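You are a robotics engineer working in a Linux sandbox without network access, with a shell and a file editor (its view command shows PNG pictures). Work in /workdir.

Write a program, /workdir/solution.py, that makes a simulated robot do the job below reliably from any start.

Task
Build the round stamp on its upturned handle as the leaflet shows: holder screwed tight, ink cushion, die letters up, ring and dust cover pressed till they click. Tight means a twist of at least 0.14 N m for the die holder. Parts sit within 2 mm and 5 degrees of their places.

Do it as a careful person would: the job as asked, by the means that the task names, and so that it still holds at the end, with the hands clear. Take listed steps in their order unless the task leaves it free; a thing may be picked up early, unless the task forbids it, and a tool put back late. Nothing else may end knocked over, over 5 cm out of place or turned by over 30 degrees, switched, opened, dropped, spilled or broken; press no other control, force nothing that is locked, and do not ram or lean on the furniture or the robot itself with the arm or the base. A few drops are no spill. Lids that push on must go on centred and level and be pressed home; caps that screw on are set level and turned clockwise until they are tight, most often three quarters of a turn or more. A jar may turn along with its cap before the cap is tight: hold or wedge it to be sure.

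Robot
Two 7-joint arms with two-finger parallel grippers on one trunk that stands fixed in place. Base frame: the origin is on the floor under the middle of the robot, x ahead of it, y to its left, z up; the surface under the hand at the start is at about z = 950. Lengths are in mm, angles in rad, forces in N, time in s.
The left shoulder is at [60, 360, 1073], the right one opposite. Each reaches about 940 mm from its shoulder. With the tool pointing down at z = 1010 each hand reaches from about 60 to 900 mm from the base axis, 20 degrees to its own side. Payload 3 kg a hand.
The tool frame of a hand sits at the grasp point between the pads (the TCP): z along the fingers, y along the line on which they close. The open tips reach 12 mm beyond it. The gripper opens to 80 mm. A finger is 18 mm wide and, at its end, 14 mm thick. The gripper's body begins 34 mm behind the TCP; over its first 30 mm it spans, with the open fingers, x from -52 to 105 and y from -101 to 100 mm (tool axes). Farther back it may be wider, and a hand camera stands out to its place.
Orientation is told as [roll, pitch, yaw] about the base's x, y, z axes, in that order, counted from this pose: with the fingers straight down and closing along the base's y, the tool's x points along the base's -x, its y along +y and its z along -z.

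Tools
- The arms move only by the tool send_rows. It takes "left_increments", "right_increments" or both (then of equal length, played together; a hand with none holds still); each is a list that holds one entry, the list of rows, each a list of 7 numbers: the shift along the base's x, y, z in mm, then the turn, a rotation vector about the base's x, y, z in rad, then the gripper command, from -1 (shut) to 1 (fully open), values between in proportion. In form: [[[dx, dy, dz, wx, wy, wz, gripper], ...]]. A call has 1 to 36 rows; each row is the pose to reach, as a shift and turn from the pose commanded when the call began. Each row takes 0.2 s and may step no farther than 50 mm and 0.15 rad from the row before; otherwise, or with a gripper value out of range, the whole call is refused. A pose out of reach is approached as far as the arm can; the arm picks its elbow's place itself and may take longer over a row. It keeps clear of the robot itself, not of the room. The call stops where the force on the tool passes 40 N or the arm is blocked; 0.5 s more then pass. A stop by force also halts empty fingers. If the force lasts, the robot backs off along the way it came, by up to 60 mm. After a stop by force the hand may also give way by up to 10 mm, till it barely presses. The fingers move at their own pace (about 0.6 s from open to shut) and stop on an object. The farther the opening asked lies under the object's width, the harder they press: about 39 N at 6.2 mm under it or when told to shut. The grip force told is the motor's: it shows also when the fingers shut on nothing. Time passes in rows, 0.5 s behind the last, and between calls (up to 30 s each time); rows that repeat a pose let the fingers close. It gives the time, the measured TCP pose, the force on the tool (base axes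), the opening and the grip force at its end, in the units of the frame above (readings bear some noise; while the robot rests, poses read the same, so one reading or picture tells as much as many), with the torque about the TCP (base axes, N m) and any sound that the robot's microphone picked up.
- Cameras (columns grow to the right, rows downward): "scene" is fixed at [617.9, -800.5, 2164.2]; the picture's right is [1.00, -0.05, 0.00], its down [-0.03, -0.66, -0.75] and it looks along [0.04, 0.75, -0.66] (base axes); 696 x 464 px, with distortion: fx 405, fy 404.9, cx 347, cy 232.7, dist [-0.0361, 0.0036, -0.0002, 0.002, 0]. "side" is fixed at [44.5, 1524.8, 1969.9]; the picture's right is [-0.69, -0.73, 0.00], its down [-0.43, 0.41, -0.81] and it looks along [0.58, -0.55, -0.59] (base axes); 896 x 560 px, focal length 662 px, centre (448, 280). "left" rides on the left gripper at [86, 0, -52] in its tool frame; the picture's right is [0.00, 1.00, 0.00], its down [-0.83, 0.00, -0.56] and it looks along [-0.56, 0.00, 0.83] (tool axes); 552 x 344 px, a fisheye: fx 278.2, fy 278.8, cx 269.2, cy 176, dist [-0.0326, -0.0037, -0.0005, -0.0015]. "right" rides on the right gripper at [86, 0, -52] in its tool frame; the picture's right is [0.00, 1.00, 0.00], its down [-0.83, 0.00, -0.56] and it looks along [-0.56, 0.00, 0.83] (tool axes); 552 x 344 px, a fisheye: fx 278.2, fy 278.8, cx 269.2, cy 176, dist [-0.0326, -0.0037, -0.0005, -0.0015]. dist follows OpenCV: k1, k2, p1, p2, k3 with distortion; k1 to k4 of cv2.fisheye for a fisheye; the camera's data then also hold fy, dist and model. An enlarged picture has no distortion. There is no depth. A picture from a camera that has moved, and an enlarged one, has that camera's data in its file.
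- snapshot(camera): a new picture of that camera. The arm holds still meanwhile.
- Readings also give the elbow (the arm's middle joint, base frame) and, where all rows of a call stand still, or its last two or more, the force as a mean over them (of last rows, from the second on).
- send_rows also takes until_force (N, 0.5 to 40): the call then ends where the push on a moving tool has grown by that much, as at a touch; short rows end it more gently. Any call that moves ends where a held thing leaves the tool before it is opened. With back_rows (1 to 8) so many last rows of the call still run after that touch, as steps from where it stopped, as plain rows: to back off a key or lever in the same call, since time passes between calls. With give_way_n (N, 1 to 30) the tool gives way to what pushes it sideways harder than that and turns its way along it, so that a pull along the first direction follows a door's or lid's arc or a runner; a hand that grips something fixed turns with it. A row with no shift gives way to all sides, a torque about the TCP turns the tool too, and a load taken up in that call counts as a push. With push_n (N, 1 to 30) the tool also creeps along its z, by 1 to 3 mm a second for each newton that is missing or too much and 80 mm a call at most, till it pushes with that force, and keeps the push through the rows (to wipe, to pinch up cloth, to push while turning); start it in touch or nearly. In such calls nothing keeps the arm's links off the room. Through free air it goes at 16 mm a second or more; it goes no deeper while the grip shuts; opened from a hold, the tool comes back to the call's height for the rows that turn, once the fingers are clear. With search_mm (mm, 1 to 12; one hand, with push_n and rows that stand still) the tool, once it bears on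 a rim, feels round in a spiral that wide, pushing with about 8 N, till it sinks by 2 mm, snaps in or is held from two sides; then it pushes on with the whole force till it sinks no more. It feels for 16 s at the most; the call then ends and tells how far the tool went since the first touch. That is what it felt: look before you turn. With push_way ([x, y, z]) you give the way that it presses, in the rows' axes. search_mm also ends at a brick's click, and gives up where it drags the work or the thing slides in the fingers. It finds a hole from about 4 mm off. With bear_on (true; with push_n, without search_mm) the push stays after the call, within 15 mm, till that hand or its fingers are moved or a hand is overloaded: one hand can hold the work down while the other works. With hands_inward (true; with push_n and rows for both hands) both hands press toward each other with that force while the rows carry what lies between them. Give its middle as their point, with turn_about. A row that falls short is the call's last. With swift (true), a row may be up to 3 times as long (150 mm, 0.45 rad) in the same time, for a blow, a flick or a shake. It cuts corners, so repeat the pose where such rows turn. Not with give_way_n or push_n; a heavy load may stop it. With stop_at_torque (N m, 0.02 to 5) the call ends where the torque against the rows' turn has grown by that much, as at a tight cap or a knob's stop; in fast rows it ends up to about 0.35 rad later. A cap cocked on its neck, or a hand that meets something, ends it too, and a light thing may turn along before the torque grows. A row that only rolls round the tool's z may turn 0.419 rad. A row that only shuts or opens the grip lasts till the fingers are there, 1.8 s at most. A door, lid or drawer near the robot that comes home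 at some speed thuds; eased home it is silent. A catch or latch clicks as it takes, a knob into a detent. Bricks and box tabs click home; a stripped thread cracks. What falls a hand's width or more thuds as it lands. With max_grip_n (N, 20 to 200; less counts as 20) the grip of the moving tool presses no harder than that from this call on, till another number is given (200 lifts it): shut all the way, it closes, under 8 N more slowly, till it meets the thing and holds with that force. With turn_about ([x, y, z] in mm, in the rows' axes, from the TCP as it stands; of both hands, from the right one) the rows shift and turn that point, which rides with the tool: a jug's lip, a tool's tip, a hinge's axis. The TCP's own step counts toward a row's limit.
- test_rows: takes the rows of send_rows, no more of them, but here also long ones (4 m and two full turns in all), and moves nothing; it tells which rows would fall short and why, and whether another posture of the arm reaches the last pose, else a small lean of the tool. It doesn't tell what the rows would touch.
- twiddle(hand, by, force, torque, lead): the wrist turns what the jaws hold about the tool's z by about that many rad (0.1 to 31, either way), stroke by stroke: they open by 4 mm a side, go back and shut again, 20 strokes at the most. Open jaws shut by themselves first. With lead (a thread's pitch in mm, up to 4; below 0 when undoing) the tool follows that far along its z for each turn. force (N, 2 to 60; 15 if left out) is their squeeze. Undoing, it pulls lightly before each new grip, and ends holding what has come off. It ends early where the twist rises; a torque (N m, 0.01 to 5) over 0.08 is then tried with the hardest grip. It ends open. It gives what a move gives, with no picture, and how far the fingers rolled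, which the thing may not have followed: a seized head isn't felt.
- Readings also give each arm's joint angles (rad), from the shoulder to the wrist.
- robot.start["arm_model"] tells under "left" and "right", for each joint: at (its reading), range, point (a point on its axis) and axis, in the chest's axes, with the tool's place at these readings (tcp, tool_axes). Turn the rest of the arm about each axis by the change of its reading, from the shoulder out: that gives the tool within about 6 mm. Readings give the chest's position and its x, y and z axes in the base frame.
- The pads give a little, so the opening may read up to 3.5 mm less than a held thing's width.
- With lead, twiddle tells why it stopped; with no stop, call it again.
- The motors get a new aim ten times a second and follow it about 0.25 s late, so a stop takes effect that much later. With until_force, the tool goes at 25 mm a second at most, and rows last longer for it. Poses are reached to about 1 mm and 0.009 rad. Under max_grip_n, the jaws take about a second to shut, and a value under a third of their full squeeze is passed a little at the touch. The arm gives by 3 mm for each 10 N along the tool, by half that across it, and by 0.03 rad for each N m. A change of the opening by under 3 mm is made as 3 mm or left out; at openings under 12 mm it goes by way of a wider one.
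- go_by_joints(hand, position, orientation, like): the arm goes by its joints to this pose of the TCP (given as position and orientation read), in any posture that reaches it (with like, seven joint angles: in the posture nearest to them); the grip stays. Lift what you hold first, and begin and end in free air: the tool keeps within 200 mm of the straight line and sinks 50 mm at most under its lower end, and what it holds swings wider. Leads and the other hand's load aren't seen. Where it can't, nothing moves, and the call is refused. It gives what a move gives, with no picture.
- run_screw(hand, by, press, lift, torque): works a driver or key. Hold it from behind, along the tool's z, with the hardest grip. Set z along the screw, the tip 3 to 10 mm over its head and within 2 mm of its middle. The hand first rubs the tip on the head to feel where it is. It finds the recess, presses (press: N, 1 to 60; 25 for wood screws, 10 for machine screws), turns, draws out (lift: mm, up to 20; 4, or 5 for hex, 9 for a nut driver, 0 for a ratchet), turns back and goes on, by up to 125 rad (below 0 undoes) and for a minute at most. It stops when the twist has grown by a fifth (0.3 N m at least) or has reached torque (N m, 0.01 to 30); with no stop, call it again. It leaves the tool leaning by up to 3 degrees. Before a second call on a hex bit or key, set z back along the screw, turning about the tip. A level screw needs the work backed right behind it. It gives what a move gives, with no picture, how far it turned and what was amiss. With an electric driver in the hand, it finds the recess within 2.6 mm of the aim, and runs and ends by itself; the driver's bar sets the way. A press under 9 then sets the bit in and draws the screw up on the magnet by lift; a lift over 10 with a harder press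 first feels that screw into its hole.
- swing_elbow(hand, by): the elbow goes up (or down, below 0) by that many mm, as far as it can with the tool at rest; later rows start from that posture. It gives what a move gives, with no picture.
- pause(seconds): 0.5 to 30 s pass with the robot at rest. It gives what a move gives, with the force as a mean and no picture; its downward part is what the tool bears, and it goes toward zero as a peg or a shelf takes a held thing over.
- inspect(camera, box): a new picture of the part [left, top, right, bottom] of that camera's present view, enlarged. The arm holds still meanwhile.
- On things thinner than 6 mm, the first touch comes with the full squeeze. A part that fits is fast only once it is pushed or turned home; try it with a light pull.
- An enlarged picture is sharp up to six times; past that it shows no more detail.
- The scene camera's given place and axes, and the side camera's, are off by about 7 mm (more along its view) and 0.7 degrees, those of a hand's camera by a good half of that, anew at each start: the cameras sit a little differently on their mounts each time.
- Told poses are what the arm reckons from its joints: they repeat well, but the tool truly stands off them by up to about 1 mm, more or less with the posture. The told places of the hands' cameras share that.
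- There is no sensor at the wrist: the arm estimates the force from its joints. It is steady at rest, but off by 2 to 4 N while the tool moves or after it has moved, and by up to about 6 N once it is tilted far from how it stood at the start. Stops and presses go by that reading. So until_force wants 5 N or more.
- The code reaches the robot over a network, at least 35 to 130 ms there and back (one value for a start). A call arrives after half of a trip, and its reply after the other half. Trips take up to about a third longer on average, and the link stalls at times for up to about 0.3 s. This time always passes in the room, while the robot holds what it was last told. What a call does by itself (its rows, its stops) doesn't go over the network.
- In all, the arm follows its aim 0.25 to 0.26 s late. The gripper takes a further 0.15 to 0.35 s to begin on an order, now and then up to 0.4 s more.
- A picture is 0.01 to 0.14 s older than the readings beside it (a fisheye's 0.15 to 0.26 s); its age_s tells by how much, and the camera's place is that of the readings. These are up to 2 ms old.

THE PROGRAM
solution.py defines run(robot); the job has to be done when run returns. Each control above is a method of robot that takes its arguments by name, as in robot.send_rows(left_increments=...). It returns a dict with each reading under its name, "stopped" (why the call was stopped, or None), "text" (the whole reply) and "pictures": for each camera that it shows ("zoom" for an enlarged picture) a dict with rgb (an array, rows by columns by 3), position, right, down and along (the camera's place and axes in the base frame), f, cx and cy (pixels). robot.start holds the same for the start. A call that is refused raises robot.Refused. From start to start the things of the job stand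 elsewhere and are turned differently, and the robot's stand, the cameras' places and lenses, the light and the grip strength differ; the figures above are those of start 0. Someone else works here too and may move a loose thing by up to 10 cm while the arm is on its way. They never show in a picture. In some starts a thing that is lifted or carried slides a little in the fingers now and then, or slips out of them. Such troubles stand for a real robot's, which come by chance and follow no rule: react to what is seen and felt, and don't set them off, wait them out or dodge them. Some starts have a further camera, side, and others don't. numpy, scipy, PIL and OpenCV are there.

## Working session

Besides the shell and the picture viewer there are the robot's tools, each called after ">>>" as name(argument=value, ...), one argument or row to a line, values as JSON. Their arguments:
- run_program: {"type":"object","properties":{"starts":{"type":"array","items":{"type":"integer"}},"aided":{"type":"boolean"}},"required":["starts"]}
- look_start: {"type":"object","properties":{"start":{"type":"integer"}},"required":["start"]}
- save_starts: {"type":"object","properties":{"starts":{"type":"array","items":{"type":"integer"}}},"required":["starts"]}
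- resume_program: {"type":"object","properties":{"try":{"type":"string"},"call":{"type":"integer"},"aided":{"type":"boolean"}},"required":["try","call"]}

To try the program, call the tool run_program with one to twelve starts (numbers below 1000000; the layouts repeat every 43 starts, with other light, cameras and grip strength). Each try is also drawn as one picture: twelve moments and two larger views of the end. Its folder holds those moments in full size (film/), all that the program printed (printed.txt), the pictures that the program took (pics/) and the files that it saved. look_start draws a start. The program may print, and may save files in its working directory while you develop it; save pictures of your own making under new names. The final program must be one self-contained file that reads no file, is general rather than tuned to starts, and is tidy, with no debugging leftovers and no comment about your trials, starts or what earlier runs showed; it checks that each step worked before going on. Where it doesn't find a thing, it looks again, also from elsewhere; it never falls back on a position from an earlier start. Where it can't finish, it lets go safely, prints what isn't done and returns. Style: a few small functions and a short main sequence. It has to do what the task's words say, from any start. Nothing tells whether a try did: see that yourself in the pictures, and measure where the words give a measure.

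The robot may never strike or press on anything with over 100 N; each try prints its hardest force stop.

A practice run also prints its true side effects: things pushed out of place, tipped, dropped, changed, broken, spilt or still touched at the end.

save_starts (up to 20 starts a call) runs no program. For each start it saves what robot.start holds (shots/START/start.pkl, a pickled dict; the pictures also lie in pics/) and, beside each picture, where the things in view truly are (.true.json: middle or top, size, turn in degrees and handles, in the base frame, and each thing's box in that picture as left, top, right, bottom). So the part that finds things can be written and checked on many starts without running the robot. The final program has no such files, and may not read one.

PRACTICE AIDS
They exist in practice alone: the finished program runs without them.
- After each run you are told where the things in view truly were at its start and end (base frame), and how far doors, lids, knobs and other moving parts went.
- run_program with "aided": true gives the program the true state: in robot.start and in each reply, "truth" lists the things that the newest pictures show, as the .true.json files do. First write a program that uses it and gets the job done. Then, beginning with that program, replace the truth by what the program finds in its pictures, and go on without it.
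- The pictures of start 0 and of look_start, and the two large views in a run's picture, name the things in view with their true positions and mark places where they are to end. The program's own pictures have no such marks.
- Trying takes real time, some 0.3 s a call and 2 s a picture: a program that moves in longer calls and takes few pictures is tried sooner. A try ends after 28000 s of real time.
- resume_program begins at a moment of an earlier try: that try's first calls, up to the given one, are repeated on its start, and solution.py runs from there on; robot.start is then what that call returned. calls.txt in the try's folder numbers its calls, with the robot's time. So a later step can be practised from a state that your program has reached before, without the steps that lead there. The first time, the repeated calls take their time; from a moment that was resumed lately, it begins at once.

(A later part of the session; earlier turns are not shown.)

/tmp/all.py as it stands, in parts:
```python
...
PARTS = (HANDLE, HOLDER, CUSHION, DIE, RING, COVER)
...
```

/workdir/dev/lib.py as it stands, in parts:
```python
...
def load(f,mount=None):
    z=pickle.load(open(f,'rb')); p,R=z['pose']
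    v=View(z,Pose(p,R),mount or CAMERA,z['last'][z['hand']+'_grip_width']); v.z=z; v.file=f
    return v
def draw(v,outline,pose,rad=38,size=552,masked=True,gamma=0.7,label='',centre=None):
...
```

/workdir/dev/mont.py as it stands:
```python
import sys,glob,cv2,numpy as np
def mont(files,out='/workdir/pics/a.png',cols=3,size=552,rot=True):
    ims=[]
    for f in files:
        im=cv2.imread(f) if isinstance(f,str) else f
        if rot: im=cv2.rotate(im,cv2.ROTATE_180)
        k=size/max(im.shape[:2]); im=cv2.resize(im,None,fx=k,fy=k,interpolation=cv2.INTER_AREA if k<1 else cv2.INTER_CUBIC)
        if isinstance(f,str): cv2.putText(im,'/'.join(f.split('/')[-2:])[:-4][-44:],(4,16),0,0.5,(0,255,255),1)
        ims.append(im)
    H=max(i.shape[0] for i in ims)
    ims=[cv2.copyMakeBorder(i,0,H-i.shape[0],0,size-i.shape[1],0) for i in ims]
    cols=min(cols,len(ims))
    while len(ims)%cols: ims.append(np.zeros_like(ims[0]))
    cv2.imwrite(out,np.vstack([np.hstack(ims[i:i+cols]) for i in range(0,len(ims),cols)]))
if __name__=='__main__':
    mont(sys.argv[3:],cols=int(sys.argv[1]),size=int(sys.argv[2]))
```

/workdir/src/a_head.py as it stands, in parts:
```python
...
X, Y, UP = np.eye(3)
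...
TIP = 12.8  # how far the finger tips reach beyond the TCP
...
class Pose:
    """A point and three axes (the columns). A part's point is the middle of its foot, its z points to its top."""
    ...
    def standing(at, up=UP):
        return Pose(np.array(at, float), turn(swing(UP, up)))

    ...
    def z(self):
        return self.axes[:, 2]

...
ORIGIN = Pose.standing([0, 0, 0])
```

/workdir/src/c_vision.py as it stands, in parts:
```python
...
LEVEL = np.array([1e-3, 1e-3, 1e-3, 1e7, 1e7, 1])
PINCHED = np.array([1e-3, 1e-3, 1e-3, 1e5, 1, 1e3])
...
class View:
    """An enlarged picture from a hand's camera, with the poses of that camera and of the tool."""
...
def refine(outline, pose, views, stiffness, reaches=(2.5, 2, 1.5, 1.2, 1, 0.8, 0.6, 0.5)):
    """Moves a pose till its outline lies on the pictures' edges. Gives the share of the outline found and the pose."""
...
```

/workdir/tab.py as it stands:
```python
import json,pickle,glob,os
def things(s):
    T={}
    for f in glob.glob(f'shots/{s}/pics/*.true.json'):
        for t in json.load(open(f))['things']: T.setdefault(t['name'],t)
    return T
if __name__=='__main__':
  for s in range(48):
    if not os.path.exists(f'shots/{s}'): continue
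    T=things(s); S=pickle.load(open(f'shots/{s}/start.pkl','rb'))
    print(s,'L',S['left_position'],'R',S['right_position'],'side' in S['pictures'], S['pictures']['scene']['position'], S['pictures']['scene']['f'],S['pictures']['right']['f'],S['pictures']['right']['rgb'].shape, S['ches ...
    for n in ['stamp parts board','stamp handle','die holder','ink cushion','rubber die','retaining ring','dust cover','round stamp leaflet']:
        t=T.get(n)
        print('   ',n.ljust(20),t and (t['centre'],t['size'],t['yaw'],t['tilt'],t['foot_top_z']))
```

```bash
cd /workdir; grep -v "inexact\|send\|^  " runs/026_start27/printed.txt | cut -c1-200 | head -120
```

```text
survey  {'handle': array([740., 214., 945.]), 'die holder': array([723., 127., 952.]), 'ink cushion': array([725.,   0., 964.]), 'rubber die': array([725., -80., 967.]), 'retaining ring': array([861.,
 101.0 l grip handle [ 738.9  211.8 1004.2] lean [-0. -0.] yaw=-1.57 w 28.0 F [ 0.5  1.  -0.2] 
 105.7 l #20 hold handle share=0.86 off=[ 0.52  0.03 -0.75] tilt=[-0.01  0.05] w=28.0 err=[ 0.19 -0.49 -0.25] ttilt=0 tyaw=-89.0 
 115.5 l #21 look handle share=0.82 at=[445.38 -51.98 949.97] d=[-0.62  0.02 -0.03] tilt=0.0 err=[ 0.38  0.02 -0.03] ttilt=0 tyaw=-89.0
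 119.3 l #22 look die holder share=0.19 the die holder is not where it was
the die holder is not where it was
survey  {'die holder': array([645., 188., 948.]), 'ink cushion': array([725.,   0., 964.]), 'rubber die': array([725., -80., 967.]), 'retaining ring': array([861.,  99., 951.]), 'handle': array([444.,
 198.9 l #39 look die holder share=0.85 at=[646.06 186.01 950.18] d=[ 1.62 -2.15  1.94] tilt=0.0 err=[0.06 0.01 0.43] ttilt=0 tyaw=178.0
 207.0 l grip die holder [646.  186.3 976.4] lean [-0.01  0.  ] yaw=-1.57 w 43.0 F [ 0.  -0.7 -0.5] 
the die holder is not in the fingers
survey  {'die holder': array([658., 187., 954.]), 'ink cushion': array([725.,   0., 964.]), 'rubber die': array([725., -80., 967.]), 'retaining ring': array([861.,  99., 951.]), 'dust cover': array([ 
 289.9 l #56 look die holder share=0.85 at=[658.27 184.95 950.51] d=[ 2.16 -2.58 -3.08] tilt=0.0 err=[ 0.27 -0.05  0.76] ttilt=0 tyaw=176.0
 303.2 l grip die holder [658.3 185.1 976.8] lean [-0.  0.] yaw=-1.57 w 43.0 F [0.1 0.  0.2] 
 307.7 l #57 hold die holder share=0.86 off=[-0.15  0.2   6.87] tilt=[0.17 0.02] w=42.3 err=[0.28 0.03 0.38] ttilt=0 tyaw=165.0 
 310.9 l #58 hold die holder share=0.87 off=[-0.14  0.2   6.87] tilt=[0.15 0.02] w=42.3 err=[ 0.17 -0.16  0.48] ttilt=1 tyaw=-175.0 
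 322.2 l #59 look die holder share=0.85 at=[446.   160.18 950.12] d=[0.   0.18 0.12] tilt=0.0 err=[0.   0.18 0.37] ttilt=0 tyaw=-175.0
 334.0 l grip die holder [445.8 160.  976.3] lean [ 0. -0.] yaw=-1.31 w 42.7 F [ 0.7  1.1 -0.7] 
 338.1 l #60 hold die holder share=0.84 off=[ 0.22  0.19 -0.16] tilt=[0.39 0.04] w=42.7 err=[0.61 0.25 0.71] ttilt=0 tyaw=166.0 
 338.1 l #61 look handle share=0.84 at=[445.83 -51.74 950.15] d=[ 2.13 -0.43  0.15] tilt=0.0 err=[0.83 0.26 0.15] ttilt=0 tyaw=-89.0
 348.2 l lower 58.9042805803133 wanted 59 off [ 0.38 -0.18]
 359.1 l stroke 15 0.29327317432068867 handle [447.0, -52.0, 982.0] -91.0 holder [447.0, -52.0, 1021.0] 32.0 rel 123.0
 366.8 l #63 look die holder share=0.86 at=[ 446.52  -51.57 1008.93] d=[0.68 0.18 4.77] tilt=0.0 err=[-0.48  0.43  0.18] ttilt=0 tyaw=31.0
 387.6 l grip die holder [ 446.5  -52.  1036.4] lean [-0.01 -0.  ] yaw=0.71 w 42.7 F [-0.9  1.  -0.6] 
 398.4 l stroke 30 1.1979355803940734 handle [448.0, -54.0, 982.0] -98.0 holder [448.0, -54.0, 1020.0] 120.0 rel 218.0
 424.9 l grip die holder [ 448.9  -54.2 1035.1] lean [-0.  0.] yaw=0.71 w 42.7 F [-0.4  0.5 -1.2] 
 435.7 l stroke 30 0.8975673030653297 handle [450.0, -56.0, 982.0] -101.0 holder [450.0, -56.0, 1019.0] -150.0 rel 311.0
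 460.5 l grip die holder [ 449.7  -55.5 1033.6] lean [-0.   -0.01] yaw=0.71 w 42.7 F [-0.3  0.1 -0.2] 
 471.4 l stroke 30 1.1986850273956406 handle [452.0, -58.0, 982.0] -108.0 holder [452.0, -58.0, 1018.0] -59.0 rel 49.0
 492.4 l grip die holder [ 452.9  -58.7 1031.8] lean [ 0.   -0.01] yaw=0.72 w 42.7 F [-0.3  1.5  0. ] 
 503.3 l stroke 30 1.7970677615262503 handle [455.0, -60.0, 982.0] -111.0 holder [455.0, -60.0, 1017.0] 31.0 rel 142.0
 527.1 l grip die holder [ 455.1  -61.1 1030.7] lean [ 0. -0.] yaw=0.72 w 42.7 F [ 0.  0. -1.] 
 538.0 l stroke 30 1.9964234391491118 handle [456.0, -64.0, 982.0] -143.0 holder [456.0, -64.0, 1016.0] 120.0 rel 263.0
 564.1 l grip die holder [ 456.2  -64.8 1029. ] lean [-0.  0.] yaw=0.71 w 42.7 F [-0.5  0.3 -1.3] 
 574.9 l stroke 30 0.09967126399908466 handle [456.0, -66.0, 982.0] -51.0 holder [456.0, -66.0, 1016.0] -149.0 rel 262.0
 596.6 l grip die holder [ 457.6  -67.1 1028.9] lean [ 0.   -0.01] yaw=0.71 w 42.7 F [ 0.7  0.1 -1. ] 
 607.5 l stroke 30 0.2986455795356733 handle [458.0, -70.0, 982.0] 39.0 holder [458.0, -70.0, 1016.0] -59.0 rel 262.0
 631.2 l grip die holder [ 458.9  -70.3 1028.6] lean [ 0. -0.] yaw=0.71 w 42.7 F [0.6 1.5 2.1] 
 642.1 l stroke 30 0.1991452607555857 handle [459.0, -72.0, 982.0] 130.0 holder [459.0, -72.0, 1016.0] 31.0 rel 261.0
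 667.4 l grip die holder [ 459.2  -72.4 1029. ] lean [0. 0.] yaw=0.71 w 42.7 F [-0.1 -0.1  2.8] 
 678.3 l stroke 30 0.19775139590944946 handle [459.0, -76.0, 982.0] -140.0 holder [459.0, -76.0, 1016.0] 121.0 rel 261.0
 687.5 l #73 look die holder share=0.41 the die holder is not where it was
 687.5 l inspect die holder the die holder is not where it was
the die holder is not where it was
survey  {'ink cushion': array([725.,   0., 964.]), 'rubber die': array([725., -80., 968.]), 'retaining ring': array([861.,  98., 951.]), 'die holder': array([ 458.,  -74., 1004.]), 'handle': array([45
 770.9 r #90 look die holder share=0.85 at=[ 459.16  -72.74 1004.08] d=[1.65 0.84 0.08] tilt=0.0 err=[0.16 0.26 0.33] ttilt=0 tyaw=120.0
 786.1 r grip die holder [ 459.2  -72.8 1030.9] lean [ 0. -0.] yaw=3.80 w 42.7 F [0.9 2.2 0.4] 
 797.0 r stroke 30 0.1936358764561419 handle [462.0, -72.0, 982.0] -50.0 holder [462.0, -72.0, 1016.0] -151.0 rel 259.0
 820.3 r grip die holder [ 461.8  -72.7 1030.2] lean [0.01 0.  ] yaw=3.79 w 42.7 F [-0.6  0.6  2. ] 
 831.2 r stroke 30 0.8958710990438021 handle [466.0, -75.0, 982.0] 40.0 holder [466.0, -75.0, 1016.0] -61.0 rel 259.0
 856.8 r grip die holder [ 465.   -72.8 1029.9] lean [-0.  0.] yaw=3.79 w 42.7 F [2.1 1.7 1. ] 
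 867.7 r stroke 30 0.09484541048470874 handle [469.0, -74.0, 982.0] 131.0 holder [469.0, -74.0, 1016.0] 29.0 rel 258.0
 893.7 r grip die holder [ 467.7  -72.9 1029.9] lean [0. 0.] yaw=3.78 w 42.7 F [1.1 1.6 1.4] 
 904.6 r stroke 30 0.29575275789034094 handle [472.0, -75.0, 982.0] -139.0 holder [472.0, -75.0, 1016.0] 118.0 rel 257.0
 930.6 r grip die holder [ 470.9  -72.3 1029.4] lean [ 0.01 -0.  ] yaw=3.78 w 42.7 F [1.8 0.3 1.2] 
 941.5 r stroke 30 0.49735695465619756 handle [475.0, -74.0, 982.0] -48.0 holder [475.0, -74.0, 1016.0] -151.0 rel 257.0
 962.7 r grip die holder [ 474.   -72.6 1028.8] lean [ 0.   -0.01] yaw=3.78 w 42.7 F [1.4 0.3 2.3] 
 973.6 r stroke 30 -0.001630527500651624 handle [478.0, -75.0, 982.0] 43.0 holder [478.0, -75.0, 1016.0] -61.0 rel 256.0
 998.8 r grip die holder [ 476.8  -73.7 1029.2] lean [-0.    0.01] yaw=3.78 w 42.7 F [0.2 1.6 2.1] 
1009.8 r stroke 30 -0.10408953530793497 handle [479.0, -74.0, 982.0] 133.0 holder [479.0, -74.0, 1016.0] 28.0 rel 255.0
1032.1 r grip die holder [ 479.8  -74.4 1029. ] lean [ 0. -0.] yaw=3.77 w 42.7 F [0.1 1.6 2.5] 
1043.1 r stroke 30 0.09685725569750048 handle [484.0, -76.0, 982.0] -138.0 holder [484.0, -76.0, 1016.0] 118.0 rel 256.0
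1067.7 r grip die holder [ 483.1  -75.2 1028.9] lean [0. 0.] yaw=3.76 w 42.7 F [1.  2.3 3.7] 
1078.7 r stroke 30 0.0966863182693487 handle [487.0, -78.0, 982.0] -48.0 holder [487.0, -78.0, 1016.0] -153.0 rel 255.0
1087.2 r #100 look die holder share=0.40 the die holder is not where it was
1087.2 r inspect die holder the die holder is not where it was
the die holder is not where it was
survey  {'ink cushion': array([725.,   0., 964.]), 'rubber die': array([725., -80., 966.]), 'retaining ring': array([861.,  98., 951.]), 'dust cover': array([ 795., -101.,  954.]), 'die holder': array
1165.7 r #117 look die holder share=0.86 at=[ 485.47  -76.9  1004.23] d=[ 0.09 -1.94  0.23] tilt=0.0 err=[-0.53  0.1   0.48] ttilt=0 tyaw=-154.0
1178.5 r grip die holder [ 485.4  -77.2 1031. ] lean [ 0. -0.] yaw=3.76 w 42.7 F [1.1 2.4 1.1] 
1189.4 r stroke 30 0.09810647732092548 handle [488.0, -77.0, 982.0] 40.0 holder [488.0, -77.0, 1016.0] -64.0 rel 256.0
1214.2 r grip die holder [ 488.3  -77.1 1031.2] lean [0.01 0.  ] yaw=3.75 w 42.7 F [0.5 2.2 1.3] 
1225.1 r stroke 30 0.8974227052420929 handle [492.0, -77.0, 982.0] 131.0 holder [492.0, -77.0, 1016.0] 26.0 rel 255.0
1251.1 r grip die holder [ 491.7  -76.5 1030.1] lean [ 0. -0.] yaw=3.76 w 42.7 F [0.4 2.5 2.2] 
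1262.0 r stroke 30 0.39562131455659255 handle [496.0, -79.0, 982.0] -140.0 holder [496.0, -79.0, 1016.0] 116.0 rel 256.0
1283.1 r grip die holder [ 494.8  -77.  1029.2] lean [ 0. -0.] yaw=3.75 w 42.7 F [-0.7  1.9  1.3] 
1294.0 r stroke 30 -0.003484608638359532 handle [498.0, -78.0, 982.0] -49.0 holder [498.0, -78.0, 1016.0] -154.0 rel 255.0
1320.2 r grip die holder [ 497.   -77.1 1029.5] lean [-0. -0.] yaw=3.74 w 42.7 F [-0.1  2.9 -0.3] 
1331.1 r stroke 30 0.296476033530098 handle [501.0, -78.0, 982.0] 41.0 holder [501.0, -78.0, 1016.0] -63.0 rel 256.0
1357.5 r grip die holder [ 500.5  -77.7 1029.4] lean [0. 0.] yaw=3.75 w 42.7 F [1.9 1.9 1.1] 
1368.4 r stroke 30 0.2968441330759788 handle [504.0, -80.0, 982.0] 131.0 holder [504.0, -80.0, 1016.0] 27.0 rel 256.0
1390.9 r grip die holder [ 503.4  -78.4 1030. ] lean [0.   0.01] yaw=3.73 w 42.7 F [0.  0.1 4.5] 
1401.8 r stroke 30 0.2959499388709901 handle [507.0, -80.0, 982.0] -139.0 holder [507.0, -80.0, 1016.0] 116.0 rel 255.0
1424.3 r grip die holder [ 506.3  -79.1 1029. ] lean [0. 0.] yaw=3.73 w 42.7 F [1.  1.1 1.3] 
1435.2 r stroke 30 0.2980801559745032 handle [510.0, -80.0, 982.0] -48.0 holder [510.0, -80.0, 1016.0] -153.0 rel 255.0
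1457.5 r grip die holder [ 509.2  -78.3 1028.9] lean [ 0.   -0.01] yaw=3.73 w 42.7 F [2.9 1.1 0.4] 
1468.4 r stroke 30 0.4010124699256039 handle [514.0, -79.0, 982.0] 40.0 holder [514.0, -79.0, 1016.0] -65.0 rel 255.0
1478.6 r #127 look die holder share=0.43 at=[ 495.66  -67.8  1003.3 ] d=[12.36  7.84 -0.89] tilt=10.3 err=[-13.26  12.89  -0.64] ttilt=0 tyaw=-64.0
1478.6 r inspect die holder (np.float64(-0.6962686662873239), np.float64(0.18003944708873887))
1482.2 r #128 look ink cushion share=0.96 at=[725.66  -0.39 969.86] d=[ 0.56 -0.52  5.62] tilt=0.0 err=[ 0.66 -0.39  0.36] ttilt=0 tyaw=-90.0
1493.5 r grip ink cushion [726.1  -0.2 985.5] lean [0. 0.] yaw=-0.78 w 36.4 F [3.5 3.1 0.3] 
1499.6 r #129 hold ink cushion share=0.89 off=[ 0.41 -0.22 -0.04] tilt=[-0.69 -0.  ] w=36.4 err=[ 0.68 -0.02  0.54] ttilt=0 tyaw=35.0 
1499.6 r #130 look die holder share=0.34 the die holder is not where it was
the die holder is not where it was
1502.4 r #131 hold ink cushion share=0.93 off=[-0.51 -0.18  0.75] tilt=[0.75 0.  ] w=36.4 err=[ 0.42  1.06 -0.35] ttilt=1 tyaw=52.0 
survey  {'ink cushion': array([460., 124., 944.]), 'rubber die': array([724., -80., 968.]), 'retaining ring': array([861.,  98., 951.]), 'dust cover': array([ 795., -101.,  955.]), 'die holder': array
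1590.0 l #148 look ink cushion share=0.87 at=[460.65 121.58 947.9 ] d=[ 1.18 -2.29  3.37] tilt=14.3 err=[-0.72 -0.82 -1.71] ttilt=0 tyaw=52.0
1599.1 l grip ink cushion [459.8 120.7 966. ] lean [ 0.15 -0.15] yaw=-2.36 w 36.4 F [0.3 0.6 0.3] 
1604.0 l #149 hold ink cushion share=0.95 off=[-1.32  0.18  1.38] tilt=[12.31  0.  ] w=36.4 err=[ 0.43 -0.58 -1.18] ttilt=14 tyaw=126.0 
1615.8 l #150 look ink cushion share=0.97 at=[462.62 259.58 949.81] d=[ 0.62 -0.42 -0.19] tilt=0.0 err=[ 0.62 -0.42  0.31] ttilt=0 tyaw=127.0
1627.3 l grip ink cushion [462.7 259.6 964.7] lean [ 0. -0.] yaw=-1.05 w 36.4 F [0.8 1.3 0.8] 
1632.0 l #151 hold ink cushion share=0.91 off=[-0.39  0.12 -0.23] tilt=[0.51 0.01] w=36.4 err=[ 0.61 -1.16 -0.37] ttilt=1 tyaw=95.0 
1632.0 l #152 look die holder share=0.86 at=[ 511.73  -80.36 1004.08] d=[ 1.58 -2.4   0.08] tilt=0.0 err=[ 0.73 -0.36  0.33] ttilt=0 tyaw=-64.0
1642.6 l lower 76.04501707361919 wanted 76.0 off [-0.36  0.04]
top -0.17947219058191877
1668.2 r #153 look rubber die share=0.89 at=[724.86 -79.67 970.29] d=[0.56 0.9  2.56] tilt=0.0 err=[-0.14  0.33  0.59] ttilt=0 tyaw=-90.0
1681.1 r grip rubber die [724.9 -79.8 985.2] lean [-0.01 -0.  ] yaw=2.09 w 35.0 F [1.6 2.7 1.4] 
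1685.2 r #154 hold rubber die share=0.90 off=[-3.   -0.13  1.92] tilt=[3.25 0.  ] w=35.0 err=[ 0.54  3.13 -1.42] ttilt=1 tyaw=-131.0 
1688.1 r #155 hold rubber die share=0.90 off=[-2.27 -0.13  4.84] tilt=[ 3.54 -0.  ] w=31.1 err=[ 1.68  2.36 -1.94] ttilt=3 tyaw=-152.0 
1700.2 r #156 look rubber die share=0.90 at=[ 508.41 -293.84  950.02] d=[-1.59 -1.84  0.02] tilt=0.0 err=[0.41 0.16 0.32] ttilt=0 tyaw=-152.0
1711.9 r grip rubber die [ 508.2 -293.6  964.3] lean [-0.  0.] yaw=1.05 w 35.0 F [0.1 4.  1.8] 
1716.0 r #157 hold rubber die share=0.89 off=[-3.25 -0.15  1.41] tilt=[ 3.68 -0.01] w=35.0 err=[ 1.1   3.26 -1.7 ] ttilt=1 tyaw=-133.0 
1719.0 r #158 hold rubber die share=0.89 off=[-2.85 -0.18  1.12] tilt=[ 3.14 -0.01] w=35.0 err=[ 1.5   1.62 -2.59] ttilt=4 tyaw=-156.0 
1730.8 r #159 look rubber die share=0.90 at=[ 508.04 -293.83  950.28] d=[-1.96 -1.83  0.28] tilt=0.0 err=[0.04 0.17 0.58] ttilt=0 tyaw=-156.0
1746.2 r grip rubber die [ 507.8 -294.4  965.2] lean [ 0. -0.] yaw=1.04 w 34.6 F [1.8 2.4 1.6] 
1750.3 r #160 hold rubber die share=0.90 off=[-3.27 -0.09  1.91] tilt=[ 2.5  -0.01] w=34.6 err=[ 1.14  3.3  -2.22] ttilt=0 tyaw=-137.0 
the rubber die is not in the fingers
survey  {'rubber die': array([ 502., -236.,  946.]), 'retaining ring': array([861.,  98., 951.]), 'die holder': array([ 509.,  -80., 1004.]), 'handle': array([509., -80., 950.]), 'ink cushion': array(
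1828.2 r #177 look rubber die share=0.57 at=[ 505.89 -234.04  958.43] d=[ 2.86  3.03 12.6 ] tilt=11.0 err=[0.48 0.66 8.66] ttilt=180 tyaw=-180.0
1831.9 r #178 look rubber die share=0.57 at=[ 509.6  -238.46  965.33] d=[ 4.12 -5.12  6.98] tilt=0.0 err=[ 4.6  -4.46 15.63] ttilt=180 tyaw=-180.0
1843.9 r grip rubber die [ 509.6 -238.5  980. ] lean [0.01 0.  ] yaw=2.36 w 0.0 F [0.2 2.2 2.8] the rubber die is not in the fingers
```

View /workdir/runs/026_start37/film.png

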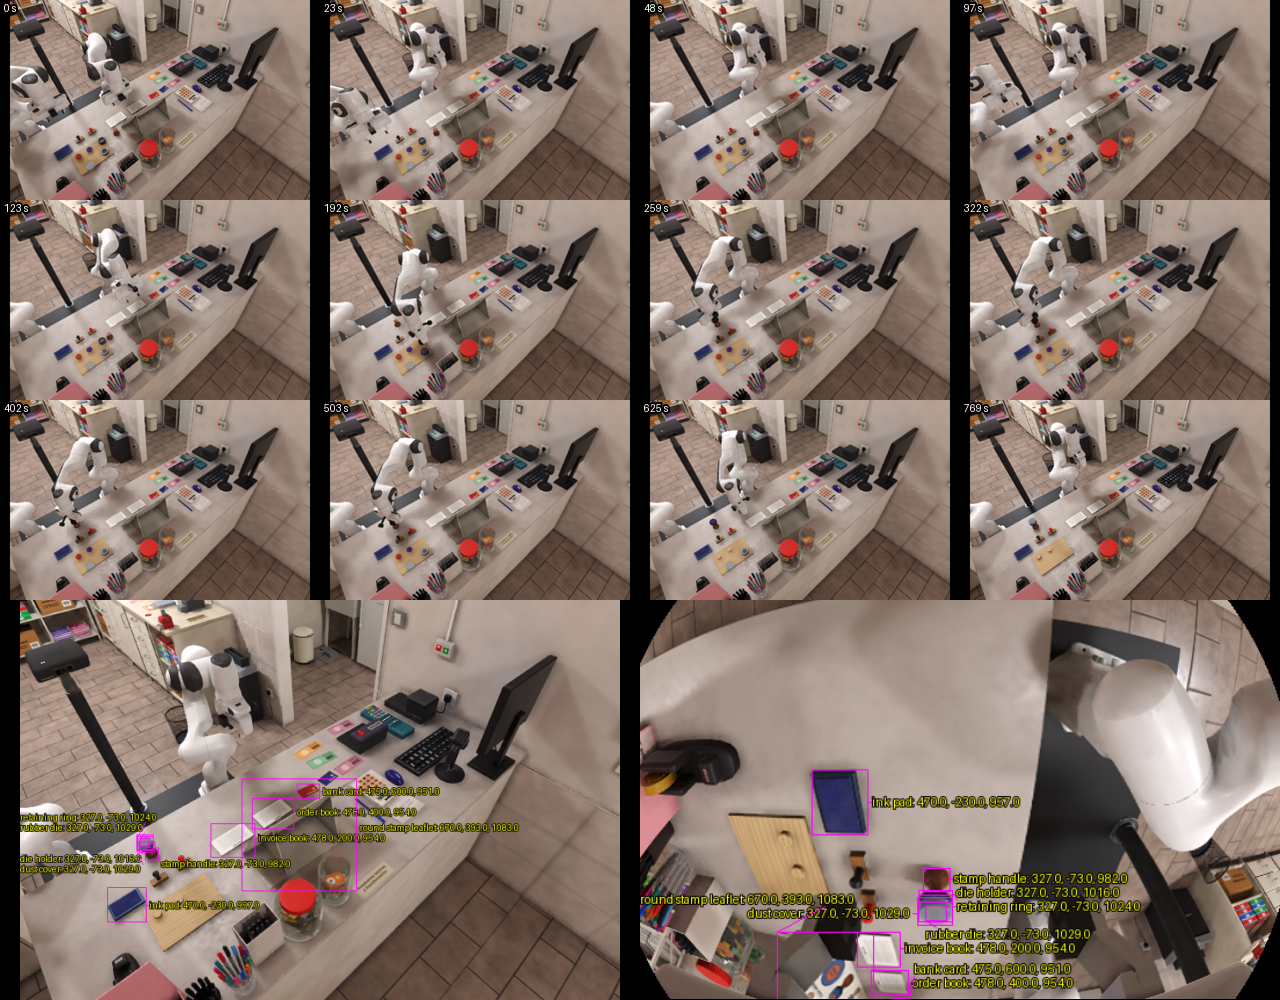

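```bash
cd /workdir && cat >> dev/lib.py <<'EOF'
BY={p.name:p for p in PARTS}
def shot(f):
    d=pickle.load(open(f,'rb')); tool=Pose(d['at'],d['axes'])
    v=View(d['pic'],ORIGIN if d['kind']=='hold' else tool,Pose(*d['mount']),d['opening']); v.z=d['pic']; v.d=d; v.true_tool=tool
    return v,BY[d['part']],Pose(*d['res']) if d['res'] else None
EOF
cat > dev/t12.py <<'EOF'
from lib import *
ims=[]
for f in ['runs/026_start37/058_hold_die.pkl','runs/026_start27/154_hold_die.pkl','runs/026_start27/155_hold_die.pkl']:
    v,part,res=shot(f); ims.append(draw(v,part.outline,res,rad=26,size=620,label=f))
    g=Pose.standing(UP*(TIP+part.tips),-UP); ims.append(draw(v,part.outline,g,rad=26,size=620,label='nominal',centre=res(part.middle)))
    for st in (PINCHED,LEVEL):
        s,p=refine(part.outline,g,[v],st,(1,0.8,0.6,0.5)); print(f,round(s,2),p.at-g.at,np.degrees(p.z[:2]))
mont([ims[i] for i in (0,2,4,1,3,5)],cols=3,size=620,rot=False)
EOF
python3 dev/t12.py
```

```text
runs/026_start37/058_hold_die.pkl 0.9 [-3.92  0.05  2.36] [2.14 0.  ]
runs/026_start37/058_hold_die.pkl 0.83 [-2.13 -0.04  1.23] [0. 0.]
runs/026_start27/154_hold_die.pkl 0.9 [-2.87 -0.11  1.83] [3.02 0.  ]
runs/026_start27/154_hold_die.pkl 0.8 [-1.2   0.01  0.91] [ 0. -0.]
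runs/026_start27/155_hold_die.pkl 0.45 [ 0.43 -0.03 -0.84] [ 0.01 -0.  ]
runs/026_start27/155_hold_die.pkl 0.46 [ 0.5  -0.09 -0.89] [ 0. -0.]
```

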